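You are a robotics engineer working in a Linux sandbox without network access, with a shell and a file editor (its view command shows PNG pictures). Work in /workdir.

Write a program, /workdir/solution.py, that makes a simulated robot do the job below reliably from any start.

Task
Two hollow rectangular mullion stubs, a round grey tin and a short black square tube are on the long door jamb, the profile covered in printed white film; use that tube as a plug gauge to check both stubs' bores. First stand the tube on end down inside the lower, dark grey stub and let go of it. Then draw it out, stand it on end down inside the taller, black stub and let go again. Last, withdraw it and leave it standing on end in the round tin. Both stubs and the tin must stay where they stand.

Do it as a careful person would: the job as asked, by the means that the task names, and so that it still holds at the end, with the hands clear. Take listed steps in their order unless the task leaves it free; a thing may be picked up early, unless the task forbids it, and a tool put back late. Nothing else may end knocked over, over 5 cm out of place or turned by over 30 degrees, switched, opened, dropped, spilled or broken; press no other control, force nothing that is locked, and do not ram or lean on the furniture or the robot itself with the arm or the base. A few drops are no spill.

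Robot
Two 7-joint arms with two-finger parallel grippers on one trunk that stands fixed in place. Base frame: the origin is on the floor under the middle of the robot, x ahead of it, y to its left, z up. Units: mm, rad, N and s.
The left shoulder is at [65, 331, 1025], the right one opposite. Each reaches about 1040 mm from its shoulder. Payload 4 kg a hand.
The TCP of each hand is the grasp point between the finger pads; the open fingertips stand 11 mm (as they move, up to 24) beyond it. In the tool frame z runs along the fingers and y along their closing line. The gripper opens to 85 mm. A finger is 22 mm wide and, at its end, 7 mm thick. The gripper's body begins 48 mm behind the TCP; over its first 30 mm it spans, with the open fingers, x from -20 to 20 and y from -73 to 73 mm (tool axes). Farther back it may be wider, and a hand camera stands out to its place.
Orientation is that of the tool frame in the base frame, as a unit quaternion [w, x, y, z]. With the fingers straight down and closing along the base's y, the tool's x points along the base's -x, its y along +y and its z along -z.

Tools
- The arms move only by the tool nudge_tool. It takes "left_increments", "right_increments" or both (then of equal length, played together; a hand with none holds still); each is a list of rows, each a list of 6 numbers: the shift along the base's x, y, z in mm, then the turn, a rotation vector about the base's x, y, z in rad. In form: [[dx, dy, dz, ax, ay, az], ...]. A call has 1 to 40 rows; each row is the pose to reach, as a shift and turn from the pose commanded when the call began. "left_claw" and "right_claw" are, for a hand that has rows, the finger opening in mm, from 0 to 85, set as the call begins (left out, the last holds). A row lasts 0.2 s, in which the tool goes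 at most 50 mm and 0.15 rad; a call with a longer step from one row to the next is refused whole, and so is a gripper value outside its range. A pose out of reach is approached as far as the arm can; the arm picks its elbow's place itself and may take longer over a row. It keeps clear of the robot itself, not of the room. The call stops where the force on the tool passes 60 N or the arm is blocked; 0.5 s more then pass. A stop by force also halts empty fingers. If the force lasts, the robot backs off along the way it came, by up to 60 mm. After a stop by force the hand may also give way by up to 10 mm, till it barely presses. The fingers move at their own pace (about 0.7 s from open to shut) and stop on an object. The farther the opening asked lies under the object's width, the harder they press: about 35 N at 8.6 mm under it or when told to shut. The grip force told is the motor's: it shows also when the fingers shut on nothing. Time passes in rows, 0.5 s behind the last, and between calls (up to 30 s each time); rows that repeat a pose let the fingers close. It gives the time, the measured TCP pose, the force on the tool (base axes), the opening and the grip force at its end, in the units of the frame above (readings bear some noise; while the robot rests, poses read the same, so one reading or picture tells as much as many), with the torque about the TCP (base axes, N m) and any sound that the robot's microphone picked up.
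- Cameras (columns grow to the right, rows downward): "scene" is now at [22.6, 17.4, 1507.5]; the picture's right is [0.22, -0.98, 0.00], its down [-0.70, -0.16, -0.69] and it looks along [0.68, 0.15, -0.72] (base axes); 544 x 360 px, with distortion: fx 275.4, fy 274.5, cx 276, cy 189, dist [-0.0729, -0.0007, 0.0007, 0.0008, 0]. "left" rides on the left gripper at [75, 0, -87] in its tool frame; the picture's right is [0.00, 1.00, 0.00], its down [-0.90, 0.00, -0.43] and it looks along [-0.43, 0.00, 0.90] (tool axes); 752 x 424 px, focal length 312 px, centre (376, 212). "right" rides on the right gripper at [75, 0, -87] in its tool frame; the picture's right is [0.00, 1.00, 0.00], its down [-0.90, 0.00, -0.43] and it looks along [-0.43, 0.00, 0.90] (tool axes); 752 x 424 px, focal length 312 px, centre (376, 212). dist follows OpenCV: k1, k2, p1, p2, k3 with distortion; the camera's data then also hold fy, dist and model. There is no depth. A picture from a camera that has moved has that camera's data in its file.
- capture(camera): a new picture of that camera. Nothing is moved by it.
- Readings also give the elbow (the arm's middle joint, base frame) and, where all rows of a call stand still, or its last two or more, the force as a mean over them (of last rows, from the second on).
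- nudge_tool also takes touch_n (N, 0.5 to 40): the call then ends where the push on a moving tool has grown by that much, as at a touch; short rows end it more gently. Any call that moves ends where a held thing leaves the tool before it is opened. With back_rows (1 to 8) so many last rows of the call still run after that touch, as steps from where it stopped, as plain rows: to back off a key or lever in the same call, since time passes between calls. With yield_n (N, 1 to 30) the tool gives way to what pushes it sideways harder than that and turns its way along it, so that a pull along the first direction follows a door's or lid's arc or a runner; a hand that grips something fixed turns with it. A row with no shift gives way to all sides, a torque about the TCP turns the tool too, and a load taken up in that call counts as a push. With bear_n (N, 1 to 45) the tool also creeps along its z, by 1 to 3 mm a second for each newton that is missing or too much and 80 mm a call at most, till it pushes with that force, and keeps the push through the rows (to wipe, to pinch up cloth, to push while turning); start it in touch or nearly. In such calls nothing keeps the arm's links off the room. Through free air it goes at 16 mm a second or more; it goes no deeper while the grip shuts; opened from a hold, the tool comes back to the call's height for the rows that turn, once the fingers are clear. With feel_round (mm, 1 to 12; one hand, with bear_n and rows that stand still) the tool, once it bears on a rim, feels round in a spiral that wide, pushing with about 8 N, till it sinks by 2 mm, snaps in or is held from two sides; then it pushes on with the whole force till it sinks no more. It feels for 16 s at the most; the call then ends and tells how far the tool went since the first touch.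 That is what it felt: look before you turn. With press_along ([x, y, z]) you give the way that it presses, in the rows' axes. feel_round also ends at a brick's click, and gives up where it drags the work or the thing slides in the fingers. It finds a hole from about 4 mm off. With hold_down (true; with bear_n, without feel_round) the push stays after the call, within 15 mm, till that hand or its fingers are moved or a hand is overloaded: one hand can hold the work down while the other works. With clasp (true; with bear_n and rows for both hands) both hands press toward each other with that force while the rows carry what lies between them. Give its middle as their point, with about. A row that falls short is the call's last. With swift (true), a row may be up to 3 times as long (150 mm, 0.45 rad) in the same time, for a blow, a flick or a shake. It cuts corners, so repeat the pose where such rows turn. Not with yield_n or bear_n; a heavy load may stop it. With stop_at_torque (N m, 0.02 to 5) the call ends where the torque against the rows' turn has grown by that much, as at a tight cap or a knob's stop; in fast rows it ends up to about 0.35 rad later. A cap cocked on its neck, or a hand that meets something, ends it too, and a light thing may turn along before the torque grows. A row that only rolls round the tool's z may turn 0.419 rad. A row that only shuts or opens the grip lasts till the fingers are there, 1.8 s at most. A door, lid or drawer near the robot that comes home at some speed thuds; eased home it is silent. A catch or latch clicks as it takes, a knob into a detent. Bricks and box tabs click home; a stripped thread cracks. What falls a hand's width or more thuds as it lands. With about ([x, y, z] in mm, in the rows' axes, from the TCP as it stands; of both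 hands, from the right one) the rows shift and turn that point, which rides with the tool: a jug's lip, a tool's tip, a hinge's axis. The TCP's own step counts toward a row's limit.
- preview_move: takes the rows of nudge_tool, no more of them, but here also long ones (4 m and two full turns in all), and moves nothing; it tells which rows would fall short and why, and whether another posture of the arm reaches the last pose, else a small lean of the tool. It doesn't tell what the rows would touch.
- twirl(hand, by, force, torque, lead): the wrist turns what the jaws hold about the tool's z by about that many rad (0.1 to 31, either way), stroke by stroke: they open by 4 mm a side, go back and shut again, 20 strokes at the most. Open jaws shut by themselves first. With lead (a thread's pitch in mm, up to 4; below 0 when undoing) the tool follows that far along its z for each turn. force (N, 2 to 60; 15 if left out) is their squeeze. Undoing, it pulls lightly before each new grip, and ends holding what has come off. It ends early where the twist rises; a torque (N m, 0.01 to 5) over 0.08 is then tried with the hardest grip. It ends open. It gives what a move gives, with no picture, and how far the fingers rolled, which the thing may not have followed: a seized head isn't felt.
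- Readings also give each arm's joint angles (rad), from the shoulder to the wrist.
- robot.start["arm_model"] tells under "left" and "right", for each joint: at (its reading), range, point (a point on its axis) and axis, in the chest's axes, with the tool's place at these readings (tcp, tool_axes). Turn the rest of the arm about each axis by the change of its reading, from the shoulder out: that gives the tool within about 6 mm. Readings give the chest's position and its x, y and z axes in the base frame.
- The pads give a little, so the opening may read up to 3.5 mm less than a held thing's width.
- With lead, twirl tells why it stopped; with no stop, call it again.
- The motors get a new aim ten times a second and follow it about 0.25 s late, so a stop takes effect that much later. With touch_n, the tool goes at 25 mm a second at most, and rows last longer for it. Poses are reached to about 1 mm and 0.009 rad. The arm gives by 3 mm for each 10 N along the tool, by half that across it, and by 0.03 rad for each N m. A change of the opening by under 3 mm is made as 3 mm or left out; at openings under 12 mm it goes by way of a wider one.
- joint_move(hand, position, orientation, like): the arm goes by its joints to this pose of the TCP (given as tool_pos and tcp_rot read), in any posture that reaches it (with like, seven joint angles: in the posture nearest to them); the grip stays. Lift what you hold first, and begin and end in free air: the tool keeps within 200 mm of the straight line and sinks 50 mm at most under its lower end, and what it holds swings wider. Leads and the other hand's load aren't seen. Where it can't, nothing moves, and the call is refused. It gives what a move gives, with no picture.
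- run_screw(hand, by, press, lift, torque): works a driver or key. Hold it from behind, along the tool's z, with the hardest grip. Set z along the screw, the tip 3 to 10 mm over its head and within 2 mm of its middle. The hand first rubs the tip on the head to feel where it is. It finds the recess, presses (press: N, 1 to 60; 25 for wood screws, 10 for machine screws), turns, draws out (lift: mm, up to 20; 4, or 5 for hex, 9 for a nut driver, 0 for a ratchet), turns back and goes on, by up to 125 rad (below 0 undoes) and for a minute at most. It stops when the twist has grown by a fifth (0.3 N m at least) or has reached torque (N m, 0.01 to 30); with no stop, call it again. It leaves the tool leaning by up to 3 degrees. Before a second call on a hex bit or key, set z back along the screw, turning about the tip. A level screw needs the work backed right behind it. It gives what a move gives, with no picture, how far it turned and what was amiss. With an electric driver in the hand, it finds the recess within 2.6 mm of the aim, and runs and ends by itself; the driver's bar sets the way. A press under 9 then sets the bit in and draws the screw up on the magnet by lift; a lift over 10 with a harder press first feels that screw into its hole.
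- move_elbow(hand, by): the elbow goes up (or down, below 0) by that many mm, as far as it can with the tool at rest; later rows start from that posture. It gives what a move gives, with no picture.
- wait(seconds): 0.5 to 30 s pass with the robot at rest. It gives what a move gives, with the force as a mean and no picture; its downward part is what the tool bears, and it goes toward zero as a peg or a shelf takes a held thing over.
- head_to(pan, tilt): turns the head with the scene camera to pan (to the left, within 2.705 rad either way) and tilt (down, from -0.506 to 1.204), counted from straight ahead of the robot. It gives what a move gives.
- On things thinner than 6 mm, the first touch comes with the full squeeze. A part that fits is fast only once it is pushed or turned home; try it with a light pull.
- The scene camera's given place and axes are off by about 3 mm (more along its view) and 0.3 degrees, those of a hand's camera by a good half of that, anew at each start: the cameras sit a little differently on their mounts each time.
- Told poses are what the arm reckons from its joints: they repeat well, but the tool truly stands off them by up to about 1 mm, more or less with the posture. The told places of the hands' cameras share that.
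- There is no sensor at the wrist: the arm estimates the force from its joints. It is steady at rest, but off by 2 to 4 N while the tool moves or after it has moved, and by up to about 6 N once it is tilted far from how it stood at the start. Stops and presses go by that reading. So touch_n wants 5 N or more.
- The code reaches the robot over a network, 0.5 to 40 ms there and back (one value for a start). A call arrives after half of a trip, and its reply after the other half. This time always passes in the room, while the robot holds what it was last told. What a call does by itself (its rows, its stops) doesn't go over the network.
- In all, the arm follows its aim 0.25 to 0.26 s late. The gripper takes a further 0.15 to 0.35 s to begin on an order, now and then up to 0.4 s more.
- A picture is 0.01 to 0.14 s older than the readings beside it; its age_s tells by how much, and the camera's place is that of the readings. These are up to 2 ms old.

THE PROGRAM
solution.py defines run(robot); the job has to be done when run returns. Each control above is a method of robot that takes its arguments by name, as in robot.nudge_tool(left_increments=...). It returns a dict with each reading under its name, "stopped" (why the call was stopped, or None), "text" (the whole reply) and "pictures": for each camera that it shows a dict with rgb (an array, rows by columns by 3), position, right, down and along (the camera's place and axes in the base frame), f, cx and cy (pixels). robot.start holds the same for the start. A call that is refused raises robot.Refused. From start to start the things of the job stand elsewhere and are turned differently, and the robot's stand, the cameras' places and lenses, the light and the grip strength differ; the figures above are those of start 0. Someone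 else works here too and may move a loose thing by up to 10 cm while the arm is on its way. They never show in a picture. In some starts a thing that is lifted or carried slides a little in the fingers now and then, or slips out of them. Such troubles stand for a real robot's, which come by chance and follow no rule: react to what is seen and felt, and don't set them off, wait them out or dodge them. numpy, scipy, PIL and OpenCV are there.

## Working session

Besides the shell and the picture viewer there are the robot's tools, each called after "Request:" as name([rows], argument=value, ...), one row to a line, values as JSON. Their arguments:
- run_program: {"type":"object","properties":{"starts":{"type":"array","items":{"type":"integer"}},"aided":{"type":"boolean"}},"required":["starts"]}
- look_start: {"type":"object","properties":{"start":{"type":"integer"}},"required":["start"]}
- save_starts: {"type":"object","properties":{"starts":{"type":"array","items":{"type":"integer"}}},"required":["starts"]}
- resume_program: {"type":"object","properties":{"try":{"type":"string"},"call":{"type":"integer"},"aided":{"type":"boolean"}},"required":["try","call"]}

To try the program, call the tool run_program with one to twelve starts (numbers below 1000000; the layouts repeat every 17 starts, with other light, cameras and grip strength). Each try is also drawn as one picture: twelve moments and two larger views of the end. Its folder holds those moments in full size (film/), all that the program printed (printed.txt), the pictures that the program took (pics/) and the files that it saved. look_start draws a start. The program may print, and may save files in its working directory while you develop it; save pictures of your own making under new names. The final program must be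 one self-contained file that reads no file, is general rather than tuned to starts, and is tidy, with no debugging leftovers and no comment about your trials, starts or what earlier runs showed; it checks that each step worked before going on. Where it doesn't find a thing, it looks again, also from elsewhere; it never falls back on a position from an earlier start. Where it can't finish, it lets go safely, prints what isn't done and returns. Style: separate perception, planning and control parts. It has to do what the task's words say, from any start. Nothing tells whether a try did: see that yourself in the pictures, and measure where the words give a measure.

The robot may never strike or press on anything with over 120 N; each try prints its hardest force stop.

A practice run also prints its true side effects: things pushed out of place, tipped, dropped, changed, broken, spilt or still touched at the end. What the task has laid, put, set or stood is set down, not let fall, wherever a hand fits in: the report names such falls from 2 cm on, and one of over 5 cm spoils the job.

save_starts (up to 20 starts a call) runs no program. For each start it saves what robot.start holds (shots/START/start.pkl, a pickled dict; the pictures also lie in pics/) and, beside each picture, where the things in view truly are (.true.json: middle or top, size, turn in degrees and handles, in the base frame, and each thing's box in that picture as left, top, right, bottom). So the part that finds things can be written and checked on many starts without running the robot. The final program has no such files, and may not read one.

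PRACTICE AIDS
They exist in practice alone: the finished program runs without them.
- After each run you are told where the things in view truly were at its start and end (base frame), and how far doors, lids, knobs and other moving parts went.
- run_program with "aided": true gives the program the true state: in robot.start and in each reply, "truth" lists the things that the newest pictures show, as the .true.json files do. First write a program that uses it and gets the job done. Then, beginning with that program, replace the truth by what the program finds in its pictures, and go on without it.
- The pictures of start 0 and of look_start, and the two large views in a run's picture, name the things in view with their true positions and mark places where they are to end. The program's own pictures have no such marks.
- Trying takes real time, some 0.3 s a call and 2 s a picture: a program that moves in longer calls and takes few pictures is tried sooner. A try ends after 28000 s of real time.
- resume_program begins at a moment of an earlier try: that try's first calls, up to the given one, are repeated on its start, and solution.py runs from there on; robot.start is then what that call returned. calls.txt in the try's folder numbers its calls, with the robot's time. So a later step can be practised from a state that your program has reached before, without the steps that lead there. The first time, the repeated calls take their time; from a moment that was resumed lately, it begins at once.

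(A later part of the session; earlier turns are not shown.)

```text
 77.3 ready    err [ 0.4 -0.6 -0.2] 0.003 F [-0.5, 0.9, 1.1] w 58.5 0.0 q [ 0.    0.2   0.04  1.22 -0.01  1.72 -1.72] | tube [455.0, 339.0, 1050.0] -169.0 90 inhand [ -1.2  -0.4 124.8]  
      like [-0.03  0.2   0.01  1.22 -0.    1.72 -1.73]
 78.6 hover    err [-0.4  0.8  0.3] 0.006 F [-0.8, 1.1, -0.1] w 58.5 0.0 q [-0.26  0.19  0.11  1.34 -0.43  1.69 -1.43] | tube [455.0, 339.0, 1050.0] -169.0 90 inhand [ 45.4   0.4 110.8]  
 79.7 down     err [ 0.1 -0.2 -0.4] 0.006 F [-1.8, 1.9, -1.0] w 58.0 0.0 q [-0.26  0.19  0.11  1.47 -0.44  1.57 -1.37] | tube [455.0, 339.0, 1050.0] -169.0 90 inhand [29.8  0.2 70.6]  
 81.7 down     err [-0.1  0.3  0.1] 0.004 F [-0.3, 1.7, 0.3] w 58.0 0.0 q [-0.26  0.21  0.11  1.57 -0.44  1.47 -1.32] | tube [455.0, 339.0, 1050.0] -169.0 90 inhand [15.1  0.1 39.4]  
 83.0 shut     err [0.  0.  0.2] 0.006 F [-0.1, 1.4, -0.3] w 30.4 27.7 q [-0.26  0.2   0.11  1.57 -0.44  1.46 -1.32] | tube [455.0, 339.0, 1050.0] -169.0 90 inhand [15.2 -0.1 39.5]  
 84.7 lift     err [-0.3 -0.9  0. ] 0.01 F [-0.5, 2.9, -1.1] w 30.4 27.7 q [-0.25  0.19  0.12  1.29 -0.43  1.72 -1.45] | tube [455.0, 338.0, 1140.0] -169.0 89 inhand [14.7  0.5 39.4]  
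 87.4 carry    err [ 0.4  0.9 -0.7] 0.009 F [-0.9, 1.3, -1.2] w 30.4 27.3 q [-0.29  0.52  0.26  0.83 -0.49  1.57 -2.18] | tube [647.0, 465.0, 1139.0] -120.0 90 inhand [15.2  0.4 39.5]  
 88.2 align    err [-0.4 -0.7  0.7] 0.005 F [-0.3, 2.2, -0.2] w 30.4 28.2 q [-0.28  0.52  0.26  0.81 -0.48  1.58 -2.19] | tube [646.0, 463.0, 1141.0] -120.0 90 inhand [14.5 -0.2 39.2]  
 88.9 low      err [0.1 0.1 0. ] 0.009 F [-0.6, 3.0, 0.5] w 30.4 27.3 q [-0.27  0.51  0.26  0.87 -0.48  1.54 -2.18] | tube [646.0, 464.0, 1128.0] -120.0 90 inhand [15.1 -0.3 39.2]  
 93.7 insert  stopped in row 21 (left hand): the force on the tool changed by as muc err [ 0.1  0.7 20.3] 0.003 F [-1.7, 1.9, 1.5] w 30.4 28.0 q [-0.26  0.5   0.25  1.13 -0.48  1.31 -2.07] | tube [646.0, 464.0, 1054.0] -120.0 90 inhand [15.1 -0.5 39.6]  
 95.0 open     err [0. 0. 0.] 0.0 F [-1.6, 1.9, 1.1] w 57.6 0.0 q [-0.26  0.5   0.25  1.13 -0.48  1.31 -2.07] | tube [646.0, 465.0, 1054.0] -120.0 90 inhand [15.6  0.3 39.4]  
 96.3 away     err [-0.1 -0.4 -0.7] 0.002 F [-1.8, 2.5, 0.2] w 57.6 0.1 q [-0.27  0.52  0.27  0.86 -0.48  1.55 -2.17] | tube [646.0, 465.0, 1054.0] -120.0 90 inhand [ 46.8   1.4 109.1]

start 10: the program ran to its end; ended at 101 s after 62 calls; force stops 0; side effects: none; picture: runs/004_start10/film.png
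truly, at the start (base frame, mm): square tube offcut middle [544.0, 365.0, 990.0], turned -53.0 degrees; short mullion stub bore top [322.0, 112.0, 975.0], turned -44.0 degrees; black mullion stub bore top [422.0, 205.0, 975.0], turned -170.0 degrees; scrap tin top [640.0, 460.0, 979.0], turned -43.0 degrees; short mullion stub middle [325.0, 109.0, 997.0], turned -44.0 degrees; black mullion stub middle [418.0, 205.0, 1007.0], turned -170.0 degrees; jamb end channel middle [231.0, 16.0, 959.0], slid to 7.0 (shut 0.0, open 20.0); scrap tin middle [640.0, 460.0, 1005.0], turned -43.0 degrees; white wedge middle [665.0, 99.0, 935.0], turned -45.0 degrees; short black offcut middle [535.0, -203.0, 812.0], turned 61.0 degrees; teal tapping block middle [569.0, -193.0, 813.0], turned -25.0 degrees; driver bit middle [502.0, -243.0, 810.0], turned 49.0 degrees; driver bit middle [510.0, -250.0, 810.0], turned 49.0 degrees; tall white offcut middle [551.0, -253.0, 815.0], turned -26.0 degrees; small bit box middle [506.0, -247.0, 807.0], turned -41.0 degrees
truly, at the end (base frame, mm): square tube offcut middle [639.0, 459.0, 1054.0], turned 30.0 degrees; short mullion stub bore top [322.0, 112.0, 975.0], turned -44.0 degrees; scrap tin top [640.0, 460.0, 979.0], turned -43.0 degrees; scrap tin middle [640.0, 460.0, 1005.0], turned -43.0 degrees; door jamb profile middle [789.0, 577.0, 952.0], turned -45.0 degrees; rear jamb screw middle [813.0, 601.0, 964.0], turned -45.0 degrees; pale grey cover trim middle [883.0, 436.0, 940.0], turned -45.0 degrees; black mullion stub middle [418.0, 205.0, 1007.0], turned -170.0 degrees; jamb end channel middle [231.0, 16.0, 959.0], slid to 7.0 (shut 0.0, open 20.0); short mullion stub middle [325.0, 109.0, 997.0], turned -44.0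 degrees; white wedge middle [665.0, 99.0, 935.0], turned -45.0 degrees; long grey offcut middle [443.0, -336.0, 805.0], turned -35.0 degrees; yellow-faced mallet middle [946.0, 338.0, 946.0], turned -47.0 degrees; driver bit middle [502.0, -243.0, 810.0], turned 49.0 degrees; driver bit middle [510.0, -250.0, 810.0], turned 49.0 degrees
truly, parts that move: jamb end channel slides from 0 (shut) to 20 (open) mm: 7 at the start, 7 to 7 on the way, 7 at the end
  ]
 71.1 rise     err [0. 0. 0.] 0.0 F [-1.7, 1.8, -2.2] w 58.0 0.0 q [ 0.41  0.16  0.1   1.29 -0.02  1.69 -0.49] | tube [423.0, 204.0, 1050.0] 10.0 90 inhand [  1.3   1.1 117.3]  
 80.5 ready    err [ 0.   0.3 -0.1] 0.005 F [-2.6, 1.7, -0.6] w 58.0 0.0 q [ 0.02  0.2  -0.42  1.24  0.08  1.72  2.55] | tube [423.0, 204.0, 1050.0] 10.0 90 inhand [ -0.7  -0.5 124.9]  
      like [-0.02  0.2  -0.47  1.24  0.09  1.72  2.54]
 81.4 hover    err [-0.3 -0.  -0.1] 0.005 F [-2.0, 0.6, -1.2] w 58.0 0.1 q [ 0.02  0.05 -0.43  1.44  0.14  1.48  2.52] | tube [423.0, 204.0, 1050.0] 10.0 90 inhand [ 23.1   0.4 116.4]  
 82.6 down     err [ 0.2 -0.5  0.5] 0.004 F [-2.0, -0.6, -0.8] w 58.0 0.0 q [ 0.03  0.05 -0.43  1.57  0.15  1.35  2.5 ] | tube [423.0, 204.0, 1050.0] 10.0 90 inhand [15.5  0.6 75.9]  
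 84.7 down     err [ 0.2 -0.2  0. ] 0.007 F [-0.6, 1.0, -1.8] w 58.0 0.1 q [ 0.03  0.07 -0.43  1.67  0.16  1.25  2.48] | tube [423.0, 204.0, 1050.0] 10.0 90 inhand [ 7.6  0.1 41.3]  
 86.1 shut     err [-0.2  0.1 -0.3] 0.0 F [-0.6, 1.3, -2.0] w 31.5 32.8 q [ 0.03  0.07 -0.43  1.67  0.16  1.25  2.48] | tube [423.0, 204.0, 1050.0] 10.0 90 inhand [ 7.4 -0.1 41. ]  
 88.0 lift     err [0.3 0.4 0.3] 0.002 F [-2.2, -0.1, -1.4] w 31.5 32.3 q [ 0.03  0.05 -0.42  1.4   0.14  1.52  2.52] | tube [423.0, 204.0, 1141.0] 10.0 90 inhand [ 8.  -0.3 40.5]  
 91.4 carry    err [-0.6  0.  -1. ] 0.009 F [-1.7, 1.3, -0.4] w 31.5 32.8 q [-0.27  0.61 -0.25  0.61  0.23  1.73  2.76] | tube [640.0, 460.0, 1140.0] 30.0 90 inhand [ 7.2 -0.1 40.4]  
 92.2 align    err [0.7 0.4 0.6] 0.009 F [-2.0, 0.2, -1.4] w 31.5 32.5 q [-0.26  0.62 -0.24  0.57  0.24  1.76  2.76] | tube [640.0, 460.0, 1141.0] 30.0 90 inhand [ 8.3 -0.3 40.8]  
 92.9 low      err [-0.4 -0.4  1. ] 0.005 F [-3.1, -1.0, 0.0] w 31.5 32.6 q [-0.28  0.6  -0.25  0.65  0.23  1.7   2.76] | tube [640.0, 459.0, 1129.0] 30.0 90 inhand [ 7.6 -0.6 41.3]  
 97.8 insert  stopped in row 22 (left hand): the force on the tool changed by as muc err [-0.5 -0.5 19.5] 0.004 F [-1.5, 0.0, -0.4] w 31.5 32.4 q [-0.32  0.56 -0.27  0.97  0.22  1.43  2.71] | tube [639.0, 459.0, 1054.0] 30.0 90 inhand [ 8.2 -0.1 40.7]  
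 99.1 open     err [0. 0. 0.] 0.0 F [-1.3, 0.1, -0.6] w 58.0 0.2 q [-0.32  0.56 -0.26  0.97  0.22  1.43  2.71] | tube [639.0, 459.0, 1054.0] 30.0 90 inhand [ 8.2 -0.1 40.7]  
100.6 away     err [0.4 0.4 0.5] 0.003 F [-1.0, 0.4, 0.3] w 58.0 0.0 q [-0.27  0.61 -0.26  0.64  0.24  1.71  2.75] | tube [639.0, 459.0, 1054.0] 30.0 90 inhand [ 26.   -0.7 116.4]

start 12: the program ran to its end; ended at 94 s after 62 calls; force stops 0; side effects: none; picture: runs/004_start12/film.png
truly, at the start (base frame, mm): square tube offcut middle [473.0, 237.0, 990.0], turned 44.0 degrees; short mullion stub bore top [252.0, 41.0, 975.0], turned -44.0 degrees; black mullion stub bore top [336.0, 132.0, 975.0], turned 42.0 degrees; scrap tin top [559.0, 380.0, 979.0], turned -112.0 degrees; black mullion stub middle [339.0, 135.0, 1007.0], turned 42.0 degrees; short mullion stub middle [255.0, 38.0, 997.0], turned -44.0 degrees; white wedge middle [594.0, 28.0, 935.0], turned -45.0 degrees; scrap tin middle [559.0, 380.0, 1005.0], turned -112.0 degrees; jamb end channel middle [160.0, -55.0, 959.0], slid to 7.0 (shut 0.0, open 20.0); black head profile middle [260.0, 723.0, 952.0], turned -45.0 degrees; sponge middle [841.0, 50.0, 946.0]
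truly, at the end (base frame, mm): square tube offcut middle [559.0, 380.0, 1054.0], turned 121.0 degrees; short mullion stub bore top [252.0, 41.0, 975.0], turned -44.0 degrees; black mullion stub bore top [336.0, 132.0, 975.0], turned 42.0 degrees; scrap tin top [559.0, 380.0, 979.0], turned -112.0 degrees; scrap tin middle [559.0, 380.0, 1005.0], turned -112.0 degrees; door jamb profile middle [718.0, 506.0, 952.0], turned -45.0 degrees; rear jamb screw middle [742.0, 530.0, 964.0], turned -45.0 degrees; pale grey cover trim middle [813.0, 365.0, 940.0], turned -45.0 degrees; black mullion stub middle [339.0, 135.0, 1007.0], turned 42.0 degrees; short mullion stub middle [255.0, 38.0, 997.0], turned -44.0 degrees; jamb end channel middle [160.0, -55.0, 959.0], slid to 7.0 (shut 0.0, open 20.0); white wedge middle [594.0, 28.0, 935.0], turned -45.0 degrees; driver bit middle [431.0, -314.0, 810.0], turned 49.0 degrees; short black offcut middle [464.0, -274.0, 812.0], turned 61.0 degrees; driver bit middle [439.0, -321.0, 810.0], turned 49.0 degrees; small bit box middle [435.0, -318.0, 807.0], turned -41.0 degrees
truly, parts that move: jamb end channel slides from 0 (shut) to 20 (open) mm: 7 at the start, 7 to 7 on the way, 7 at the end
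   42.  ]
 72.8 rise     err [ 0.  -0.1 -0.4] 0.002 F [-0.9, -0.8, 0.0] w 58.4 0.0 q [ 0.71  0.06  0.1   1.41 -0.    1.67  1.8 ] | tube [336.0, 133.0, 1050.0] 132.0 90 inhand [ -0.2  -0.3 117.2]  
 73.8 ready    err [0.3 0.1 0.3] 0.005 F [-0.4, 0.1, -0.3] w 58.4 0.1 q [ 0.71  0.06  0.1   1.38 -0.    1.7   1.8 ] | tube [336.0, 133.0, 1050.0] 132.0 90 inhand [ -0.2   0.1 125.3]  
      like [ 0.62  0.06  0.    1.38 -0.    1.7   1.79]
 74.7 hover    err [-0.4 -0.4 -0.2] 0.007 F [-0.4, 0.0, 0.3] w 58.4 0.0 q [0.82 0.04 0.01 1.44 0.2  1.65 1.62] | tube [336.0, 133.0, 1050.0] 132.0 90 inhand [ 22.4   0.2 116.5]  
 75.8 down     err [0.1 0.4 0.1] 0.004 F [-0.1, -1.0, 0.2] w 58.4 0.0 q [0.81 0.04 0.   1.58 0.21 1.52 1.59] | tube [336.0, 133.0, 1050.0] 132.0 90 inhand [15.3 -0.5 75.6]  
 77.9 down     err [-0.2 -0.1 -0.4] 0.003 F [-1.2, -2.1, -0.2] w 58.4 0.1 q [ 0.8   0.05 -0.    1.68  0.21  1.41  1.57] | tube [336.0, 133.0, 1050.0] 132.0 90 inhand [ 7.4 -0.1 41. ]  
 79.7 shut     err [-0.1  0.   0.1] 0.006 F [-1.5, -1.7, -0.5] w 31.6 35.4 q [ 0.8   0.05 -0.    1.68  0.21  1.4   1.56] | tube [336.0, 134.0, 1050.0] 132.0 90 inhand [ 6.6  0.7 41.2]  
 81.6 lift     err [-0.  -0.2 -0.3] 0.003 F [-1.0, 0.0, -0.8] w 31.6 34.5 q [ 0.8   0.04 -0.01  1.4   0.21  1.69  1.62] | tube [336.0, 133.0, 1140.0] 132.0 90 inhand [ 7.4  0.2 41.1]  
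 85.0 carry    err [0.5 1.2 0.4] 0.007 F [-1.3, -0.6, -0.7] w 31.6 35.0 q [ 0.14  0.32  0.3   1.06 -0.01  1.57  2.75] | tube [560.0, 382.0, 1140.0] 120.0 90 inhand [ 7.2  0.5 41.8]  
 85.7 align    err [ 0.  -0.9 -0.4] 0.006 F [-1.7, -0.5, -1.0] w 31.6 35.2 q [ 0.15  0.32  0.3   1.07 -0.01  1.57  2.75] | tube [559.0, 380.0, 1140.0] 120.0 90 inhand [ 7.5  0.7 41. ]  
 86.4 low      err [-0.8 -0.2  0.7] 0.004 F [-0.1, -0.9, -0.9] w 31.6 34.8 q [ 0.14  0.32  0.29  1.1  -0.01  1.54  2.75] | tube [558.0, 380.0, 1129.0] 120.0 90 inhand [ 7.6  0.3 41. ]  
 91.2 insert  stopped in row 21 (left hand): the force on the tool changed by as muc err [ 0.  -0.3 20.1] 0.009 F [-0.7, -0.5, 1.8] w 31.6 35.0 q [0.14 0.32 0.27 1.34 0.   1.31 2.72] | tube [559.0, 380.0, 1054.0] 121.0 90 inhand [ 7.4  0.2 41.5]  
 92.5 open     err [0.8 0.8 0. ] 0.0 F [-0.5, -0.4, 1.2] w 58.0 0.0 q [0.14 0.32 0.27 1.34 0.   1.31 2.72] | tube [559.0, 380.0, 1054.0] 121.0 90 inhand [ 8.4 -0.1 41.2]  
 93.8 away     err [-0.6 -0.3 -0.6] 0.006 F [-0.7, 0.1, -0.4] w 58.0 0.0 q [0.12 0.32 0.26 1.1  0.   1.54 2.74] | tube [559.0, 380.0, 1054.0] 121.0 90 inhand [ 23.   -0.5 115.9]

start 15: the program ran to its end; ended at 98 s after 62 calls; force stops 0; side effects: none; picture: runs/004_start15/film.png
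truly, at the start (base frame, mm): square tube offcut middle [508.0, 336.0, 990.0], turned 90.0 degrees; short mullion stub bore top [287.0, 147.0, 975.0], turned -44.0 degrees; black mullion stub bore top [356.0, 236.0, 975.0], turned -56.0 degrees; scrap tin top [594.0, 480.0, 979.0], turned 97.0 degrees; short mullion stub middle [290.0, 144.0, 997.0], turned -44.0 degrees; black mullion stub middle [358.0, 233.0, 1007.0], turned -56.0 degrees; jamb end channel middle [196.0, 51.0, 959.0], slid to 7.0 (shut 0.0, open 20.0); scrap tin middle [594.0, 480.0, 1005.0], turned 97.0 degrees; white wedge middle [629.0, 135.0, 935.0], turned -45.0 degrees; black head profile middle [295.0, 829.0, 952.0], turned -45.0 degrees
truly, at the end (base frame, mm): square tube offcut middle [594.0, 480.0, 1054.0], turned 150.0 degrees; short mullion stub bore top [287.0, 147.0, 975.0], turned -44.0 degrees; black mullion stub bore top [356.0, 236.0, 975.0], turned -56.0 degrees; scrap tin top [594.0, 480.0, 979.0], turned 97.0 degrees; scrap tin middle [594.0, 480.0, 1005.0], turned 97.0 degrees; front jamb screw middle [672.0, 531.0, 964.0], turned -45.0 degrees; door jamb profile middle [754.0, 613.0, 952.0], turned -45.0 degrees; rear jamb screw middle [778.0, 637.0, 964.0], turned -45.0 degrees; pale grey cover trim middle [848.0, 472.0, 940.0], turned -45.0 degrees; black mullion stub middle [358.0, 233.0, 1007.0], turned -56.0 degrees; white wedge middle [629.0, 135.0, 935.0], turned -45.0 degrees; jamb end channel middle [196.0, 51.0, 959.0], slid to 7.0 (shut 0.0, open 20.0); long grey offcut middle [408.0, -300.0, 805.0], turned -35.0 degrees; driver bit middle [466.0, -208.0, 810.0], turned 49.0 degrees; driver bit middle [475.0, -215.0, 810.0], turned 49.0 degrees; long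 thin white offcut middle [414.0, -349.0, 802.0], turned -30.0 degrees
truly, parts that move: jamb end channel slides from 0 (shut) to 20 (open) mm: 7 at the start, 7 to 7 on the way, 7 at the end; steel air screwdriver trigger slides from 0 (shut) to 6 (open) mm: -0 at the start, -0 to -0 on the way, -0 at the end
 err [-0.1  0.  -0.5] 0.002 F [0.2, 2.4, -1.5] w 58.1 0.0 q [ 0.66 -0.02  0.35  1.49  0.    1.67  0.67] | tube [356.0, 235.0, 1050.0] 123.0 90 inhand [  1.1  -0.1 116.7]  
 78.8 ready    err [ 0.2  0.4 -0.2] 0.003 F [-1.1, 1.2, -1.0] w 58.1 0.0 q [ 0.61  0.02  0.32  1.43 -0.01  1.69  2.27] | tube [356.0, 235.0, 1050.0] 123.0 90 inhand [  8.6  11.2 124.8]  
      like [ 0.31  0.03 -0.    1.42 -0.    1.7   2.26]
 79.8 hover    err [-0.5 -0.1  0. ] 0.009 F [-0.3, 1.2, 0.4] w 58.1 0.0 q [ 0.71 -0.09  0.19  1.58  0.2   1.57  2.05] | tube [356.0, 235.0, 1050.0] 123.0 90 inhand [ 22.6  -0.9 116.6]  
 80.9 down     err [ 0.3 -0.4  0. ] 0.005 F [0.5, 1.7, 0.6] w 58.1 0.0 q [ 0.7  -0.1   0.18  1.72  0.2   1.43  2.04] | tube [356.0, 235.0, 1050.0] 123.0 90 inhand [15.1  0.6 75.5]  
 83.0 down     err [0.4 0.2 0.2] 0.005 F [0.5, 1.7, -0.3] w 58.1 0.1 q [ 0.69 -0.09  0.18  1.82  0.21  1.32  2.01] | tube [356.0, 235.0, 1050.0] 123.0 90 inhand [ 8.2  0.2 41.4]  
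 84.5 shut     err [-0.1  0.1  0.1] 0.0 F [0.0, 1.7, -0.4] w 31.5 24.0 q [ 0.69 -0.09  0.18  1.82  0.21  1.32  2.01] | tube [356.0, 235.0, 1050.0] 123.0 90 inhand [ 8.2  0.1 41.5]  
 86.2 lift     err [-0.8  0.1 -0.5] 0.005 F [0.8, 1.6, -2.1] w 31.5 23.5 q [ 0.69 -0.1   0.17  1.54  0.21  1.6   2.06] | tube [355.0, 235.0, 1139.0] 123.0 90 inhand [ 8.2 -0.  41.7]  
 89.5 carry    err [ 0.1  0.  -0.5] 0.008 F [-1.0, 1.3, -2.0] w 31.5 24.3 q [ 0.04  0.54  0.56  0.75 -0.16  1.74  2.49] | tube [594.0, 480.0, 1139.0] 150.0 90 inhand [ 7.6  0.1 41.8]  
 90.3 align    err [ 0.2 -0.5  1.5] 0.003 F [-1.1, 1.6, -2.0] w 31.5 24.7 q [ 0.05  0.54  0.56  0.75 -0.16  1.74  2.48] | tube [595.0, 479.0, 1141.0] 150.0 90 inhand [ 8.  -0.8 41.8]  
 91.0 low      err [-0.6 -0.5  0.1] 0.007 F [-1.6, 0.2, -0.5] w 31.5 24.8 q [ 0.06  0.52  0.56  0.82 -0.14  1.68  2.48] | tube [594.0, 479.0, 1127.0] 150.0 90 inhand [ 8.3 -0.6 42.3]  
 95.8 insert  stopped in row 21 (left hand): the force on the tool changed by as muc err [ 0.2  0.5 20.9] 0.003 F [-1.0, 1.4, -0.4] w 31.5 24.8 q [ 0.12  0.51  0.57  1.09 -0.14  1.44  2.47] | tube [594.0, 480.0, 1054.0] 150.0 90 inhand [ 8.3 -0.1 42.1]  
 97.0 open     err [0. 0. 0.] 0.0 F [-1.1, 1.6, -0.6] w 58.1 0.0 q [ 0.12  0.51  0.57  1.09 -0.14  1.44  2.47] | tube [594.0, 480.0, 1054.0] 150.0 90 inhand [ 8.3 -0.1 42.1]  
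 98.3 away     err [ 0.4  0.1 -0.1] 0.003 F [0.2, 0.9, -0.2] w 58.1 0.1 q [ 0.05  0.54  0.55  0.79 -0.15  1.71  2.48] | tube [594.0, 480.0, 1054.0] 150.0 90 inhand [ 23.6   0.2 116.3]

start 16: the program ran to its end; ended at 100 s after 62 calls; force stops 0; side effects: none; picture: runs/004_start16/film.png
truly, at the start (base frame, mm): square tube offcut middle [441.0, 284.0, 990.0], turned -28.0 degrees; short mullion stub bore top [252.0, 41.0, 975.0], turned -44.0 degrees; black mullion stub bore top [376.0, 137.0, 975.0], turned -150.0 degrees; scrap tin top [579.0, 390.0, 979.0], turned -131.0 degrees; black mullion stub middle [373.0, 135.0, 1007.0], turned -150.0 degrees; short mullion stub middle [255.0, 38.0, 997.0], turned -44.0 degrees; scrap tin middle [579.0, 390.0, 1005.0], turned -131.0 degrees; jamb end channel middle [160.0, -55.0, 959.0], slid to 7.0 (shut 0.0, open 20.0); white wedge middle [594.0, 28.0, 935.0], turned -45.0 degrees; front jamb screw middle [636.0, 424.0, 964.0], turned -45.0 degrees; black head profile middle [260.0, 723.0, 952.0], turned -45.0 degrees; door jamb profile middle [718.0, 506.0, 952.0], turned -45.0 degrees; rear jamb screw middle [742.0, 530.0, 964.0], turned -45.0 degrees
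truly, at the end (base frame, mm): square tube offcut middle [579.0, 390.0, 1054.0], turned 120.0 degrees; short mullion stub bore top [252.0, 41.0, 975.0], turned -44.0 degrees; black mullion stub bore top [376.0, 137.0, 975.0], turned -150.0 degrees; scrap tin top [579.0, 390.0, 979.0], turned -131.0 degrees; scrap tin middle [579.0, 390.0, 1005.0], turned -131.0 degrees; door jamb profile middle [718.0, 506.0, 952.0], turned -45.0 degrees; rear jamb screw middle [742.0, 530.0, 964.0], turned -45.0 degrees; pale grey cover trim middle [813.0, 365.0, 940.0], turned -45.0 degrees; short mullion stub middle [255.0, 38.0, 997.0], turned -44.0 degrees; jamb end channel middle [160.0, -55.0, 959.0], slid to 7.0 (shut 0.0, open 20.0); black mullion stub middle [373.0, 135.0, 1007.0], turned -150.0 degrees; driver bit middle [431.0, -314.0, 810.0], turned 49.0 degrees; short black offcut middle [464.0, -274.0, 812.0], turned 61.0 degrees; driver bit middle [439.0, -321.0, 810.0], turned 49.0 degrees; white wedge middle [594.0, 28.0, 935.0], turned -45.0 degrees; yellow-faced mallet middle [875.0, 267.0, 946.0], turned -47.0 degrees
truly, parts that move: jamb end channel slides from 0 (shut) to 20 (open) mm: 7 at the start, 7 to 7 on the way, 7 at the end
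12 [ 1.04  0.   42.  ]
 71.4 rise     err [-0.1 -0.1 -0.5] 0.003 F [1.0, 0.6, 0.0] w 58.4 0.1 q [ 0.62  0.13  0.09  1.32 -0.01  1.68 -1.06] | tube [376.0, 137.0, 1050.0] 120.0 90 inhand [ -0.2   0.1 117. ]  
 81.0 ready    err [ 0.1  0.  -0.4] 0.006 F [0.6, -0.9, 0.2] w 58.4 0.0 q [ 0.49  0.14 -0.07  1.3   0.01  1.7   2.06] | tube [376.0, 137.0, 1050.0] 120.0 90 inhand [ -1.1   0.5 124.6]  
      like [ 0.55  0.14  0.    1.29 -0.    1.71  2.07]
 81.9 hover    err [0.1 0.3 0. ] 0.006 F [-1.6, -1.6, 1.5] w 58.4 0.1 q [ 0.6   0.08 -0.13  1.4   0.21  1.6   1.9 ] | tube [376.0, 137.0, 1050.0] 120.0 90 inhand [ 23.9  -1.  116.4]  
 83.1 down     err [ 0.  -0.1  0.2] 0.004 F [-1.0, -1.5, 1.9] w 58.4 0.0 q [ 0.59  0.08 -0.13  1.54  0.22  1.46  1.87] | tube [376.0, 137.0, 1050.0] 120.0 90 inhand [15.3  0.2 75.7]  
 85.2 down     err [ 0.4 -0.4  0.4] 0.004 F [-0.8, -1.4, 1.8] w 58.4 0.0 q [ 0.59  0.09 -0.14  1.64  0.21  1.35  1.86] | tube [376.0, 137.0, 1050.0] 120.0 90 inhand [ 7.8  0.5 41.7]  
 86.5 shut     err [-0.3  0.1 -0.1] 0.0 F [0.0, -1.8, 2.3] w 31.2 30.8 q [ 0.59  0.09 -0.14  1.64  0.21  1.35  1.86] | tube [376.0, 137.0, 1050.0] 120.0 90 inhand [ 7.6  0.3 41.6]  
 88.2 lift     err [ 0.3  0.4 -0.5] 0.001 F [1.2, -2.4, 1.0] w 31.2 31.0 q [ 0.58  0.08 -0.14  1.36  0.21  1.63  1.91] | tube [377.0, 138.0, 1139.0] 120.0 90 inhand [ 6.9  0.2 42. ]  
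 91.5 carry    err [-0.3  0.   0.2] 0.009 F [-0.7, -2.0, 1.1] w 31.2 30.5 q [0.05 0.37 0.21 0.98 0.   1.59 2.75] | tube [579.0, 391.0, 1140.0] 120.0 90 inhand [ 7.2  0.9 41.6]  
 92.2 align    err [-0.2 -0.2 -0.4] 0.005 F [-0.7, -1.1, 0.6] w 31.2 30.1 q [0.05 0.38 0.21 0.97 0.   1.61 2.75] | tube [579.0, 390.0, 1140.0] 120.0 90 inhand [ 7.2  0.1 41. ]  
 92.9 low      err [-0.2 -0.2  1.3] 0.009 F [-1.5, -1.4, 1.2] w 31.2 30.3 q [0.06 0.38 0.21 1.01 0.01 1.57 2.74] | tube [579.0, 391.0, 1129.0] 120.0 90 inhand [ 7.1  0.6 41.7]  
 97.7 insert  stopped in row 21 (left hand): the force on the tool changed by as muc err [-0.1 -0.2 20.1] 0.005 F [0.1, -0.1, 0.4] w 31.2 30.1 q [0.05 0.36 0.18 1.27 0.02 1.32 2.73] | tube [579.0, 390.0, 1054.0] 120.0 90 inhand [ 7.4  0.1 41.5]  
 99.1 open     err [0.  0.1 0. ] 0.0 F [0.5, -0.1, 0.2] w 57.6 0.0 q [0.05 0.36 0.18 1.27 0.02 1.32 2.73] | tube [579.0, 390.0, 1054.0] 120.0 90 inhand [ 7.4  0.1 41.5]  
100.4 away     err [ 0.  -0.2 -0.1] 0.004 F [-0.1, -2.5, -1.1] w 57.6 0.0 q [0.04 0.37 0.17 1.01 0.02 1.57 2.74] | tube [579.0, 390.0, 1054.0] 120.0 90 inhand [ 23.5   0.4 116.4]
```

```bash
cd /workdir && ls -la . dev runs | head -80 && cat dev/p0_head.py
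```

```text
.:
total 60
drwxr-xr-x  8 agent agent  4096 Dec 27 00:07 .
drwxr-xr-x 22 root  root   4096 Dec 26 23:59 ..
drwxr-xr-x  2 agent agent  4096 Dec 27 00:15 dev
drwxr-xr-x  2 agent agent  4096 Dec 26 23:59 pics
drwxr-xr-x 19 agent agent  4096 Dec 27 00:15 runs
drwxr-xr-x 19 agent agent  4096 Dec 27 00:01 shots
-rw-r--r--  1 agent agent 20624 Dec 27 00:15 solution.py
drwxr-xr-x  3 agent agent  4096 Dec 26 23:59 start0
-rw-r--r--  1 agent agent   756 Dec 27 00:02 tab.py
drwxr-xr-x  2 agent agent  4096 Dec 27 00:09 tmp

dev:
total 72
drwxr-xr-x 2 agent agent  4096 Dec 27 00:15 .
drwxr-xr-x 8 agent agent  4096 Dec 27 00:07 ..
-rw-r--r-- 1 agent agent 10078 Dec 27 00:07 aided1.py
-rw-r--r-- 1 agent agent  5587 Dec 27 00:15 aided2.py
-rw-r--r-- 1 agent agent  1182 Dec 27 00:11 drift.py
-rw-r--r-- 1 agent agent  3181 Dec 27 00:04 kin0.py
-rw-r--r-- 1 agent agent  4443 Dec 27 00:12 p0_head.py
-rw-r--r-- 1 agent agent 10594 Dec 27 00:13 p2_plan.py
-rw-r--r-- 1 agent agent   623 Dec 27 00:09 sheet.py
-rw-r--r-- 1 agent agent  1344 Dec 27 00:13 sw.py
-rw-r--r-- 1 agent agent  1375 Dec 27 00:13 tplan.py
-rw-r--r-- 1 agent agent  1090 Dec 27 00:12 tplan2.py

runs:
total 76
drwxr-xr-x 19 agent agent 4096 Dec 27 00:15 .
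drwxr-xr-x  8 agent agent 4096 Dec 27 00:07 ..
drwxr-xr-x  4 agent agent 4096 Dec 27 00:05 002_start0
drwxr-xr-x  4 agent agent 4096 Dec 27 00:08 003_start0
drwxr-xr-x  4 agent agent 4096 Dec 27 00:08 003_start1
drwxr-xr-x  4 agent agent 4096 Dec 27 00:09 003_start2
drwxr-xr-x  4 agent agent 4096 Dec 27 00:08 003_start3
drwxr-xr-x  4 agent agent 4096 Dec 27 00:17 004_start0
drwxr-xr-x  4 agent agent 4096 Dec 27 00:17 004_start1
drwxr-xr-x  4 agent agent 4096 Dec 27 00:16 004_start10
drwxr-xr-x  4 agent agent 4096 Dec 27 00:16 004_start12
drwxr-xr-x  4 agent agent 4096 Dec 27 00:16 004_start15
drwxr-xr-x  4 agent agent 4096 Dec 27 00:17 004_start16
drwxr-xr-x  4 agent agent 4096 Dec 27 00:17 004_start2
drwxr-xr-x  4 agent agent 4096 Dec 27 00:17 004_start5
drwxr-xr-x  4 agent agent 4096 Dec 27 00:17 004_start6
drwxr-xr-x  4 agent agent 4096 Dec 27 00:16 004_start7
drwxr-xr-x  4 agent agent 4096 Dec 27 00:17 004_start8
drwxr-xr-x  4 agent agent 4096 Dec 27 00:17 004_start9
"""Checks two mullion stubs with a square tube as plug gauge, then stands the tube in a tin.

Parts: geometry, perception (edge models fitted to hand camera pictures), planning (grasps and
paths, tried on a model of the arm), control (guarded moves) and the job itself.
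Units are mm, rad and N; places are in the base frame unless said otherwise.
"""
import itertools
from dataclasses import dataclass

import cv2
import numpy as np
from scipy.spatial.transform import Rotation

# ======================================================================================
# The parts, and geometry
# ======================================================================================

UP = np.array([0.0, 0.0, 1.0])
JAMB_TOP = 975.0
TUBE_SIDE, TUBE_LENGTH = 30.0, 150.0


@dataclass(frozen=True)
class Vessel:
    """Something the tube is stood in. Its pose is that of the middle of its bore, on the jamb."""
    name: str
    height: float
    floor: float
    outer: tuple    # half sizes, or the radius alone
    inner: tuple

    @property
    def round(self):
        return len(self.outer) == 1


GREY_STUB = Vessel("grey stub", 45.0, 0.0, (62.0, 27.0), (47.0, 24.0))
BLACK_STUB = Vessel("black stub", 65.0, 0.0, (62.0, 27.0), (47.0, 24.0))
TIN = Vessel("tin", 60.0, 4.0, (42.0,), (40.0,))
VESSELS = (GREY_STUB, BLACK_STUB, TIN)


def pose_of(position, rotation=np.eye(3)):
    pose = np.eye(4)
    pose[:3, :3], pose[:3, 3] = rotation, position
    return pose


def turn(vector):
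    return Rotation.from_rotvec(vector).as_matrix()


def heading(angle):
    return np.array([np.cos(angle), np.sin(angle), 0.0])


def yaw_of(pose):
    return np.arctan2(pose[1, 0], pose[0, 0])


def wrap(angle):
    return (angle + np.pi) % (2 * np.pi) - np.pi


def raised(pose, by):
    return pose_of(pose[:3, 3] + by * UP, pose[:3, :3])


def placed(pose, points):
    return points @ pose[:3, :3].T + pose[:3, 3]


def gap(a, b):
    """Distance and angle between two poses."""
    cosine = (np.trace(a[:3, :3].T @ b[:3, :3]) - 1) / 2
    return np.linalg.norm(a[:3, 3] - b[:3, 3]), np.arccos(np.clip(cosine, -1, 1))


def attitude(yaw, lean=np.zeros(3)):
    """Fingers down, camera toward yaw; then the wrist leans toward `lean` by that vector's length."""
    return turn(np.cross(UP, lean)) @ turn(yaw * UP) @ np.diag([1.0, -1.0, -1.0])


def yaw_and_lean(rotation):
    """The inverse of attitude()."""
    level = -rotation[:, 2] * [1, 1, 0]
    lean = level * np.arccos(np.clip(-rotation[2, 2], -1, 1)) / max(np.linalg.norm(level), 1e-9)
    return yaw_of(turn(-np.cross(UP, lean)) @ rotation), lean


def block(x, y, z, step=np.inf):
    """A grid of points that fills a box; its corners if no step is given."""
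    sides = [np.linspace(a, b, max(2, int(np.ceil(abs(b - a) / step)) + 1)) for a, b in (x, y, z)]
    return np.array(list(itertools.product(*sides)))


def hand_boxes(opening):
    """The fingers, their links and the palm, as boxes in the tool frame."""
    pad = opening / 2
    tip = np.sqrt(57.5 ** 2 - (pad - 5.5) ** 2) - 33
    half = [((-11, 11), (pad, pad + 7), (tip - 18, tip)),
            ((-11, 11), (pad, pad + 14), (tip - 38, tip - 18)),
            ((-14, 14), (pad, pad + 31), (tip - 60, tip - 40)),
            ((-20, 20), (0, 72), (-80, -48))]
    return half + [(x, (-y[1], -y[0]), z) for x, y, z in half]


def hand_points(opening):
    wrist, camera = ((-42, 42), (-42, 42), (-200, -80)), ((40, 98), (-48, 48), (-115, -72))
    return np.vstack([block(*box, step=10) for box in hand_boxes(opening)]
                     + [block(*wrist, step=21), block(*camera, step=16)])


TUBE_CORNERS = block(*[(-size / 2, size / 2) for size in (TUBE_SIDE, TUBE_SIDE, TUBE_LENGTH)])


def outside_by(half_sizes, points):
    """How far points in a vessel's frame lie outside a section of it, along each of its axes."""
    if len(half_sizes) == 1:
        return np.linalg.norm(points[:, :2], axis=1, keepdims=True) - half_sizes
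    return np.abs(points[:, :2]) - half_sizes


def clearance(points, vessels):
    """The least distance of the points from the vessels, taken as solid."""
    least = np.inf
    for vessel, pose in vessels.items():
        local = placed(np.linalg.inv(pose), points)
        out = np.column_stack([outside_by(vessel.outer, local), local[:, 2] - vessel.height])
        least = min(least, (np.linalg.norm(np.maximum(out, 0), axis=1) + np.minimum(out.max(1), 0)).min())
    return least
```

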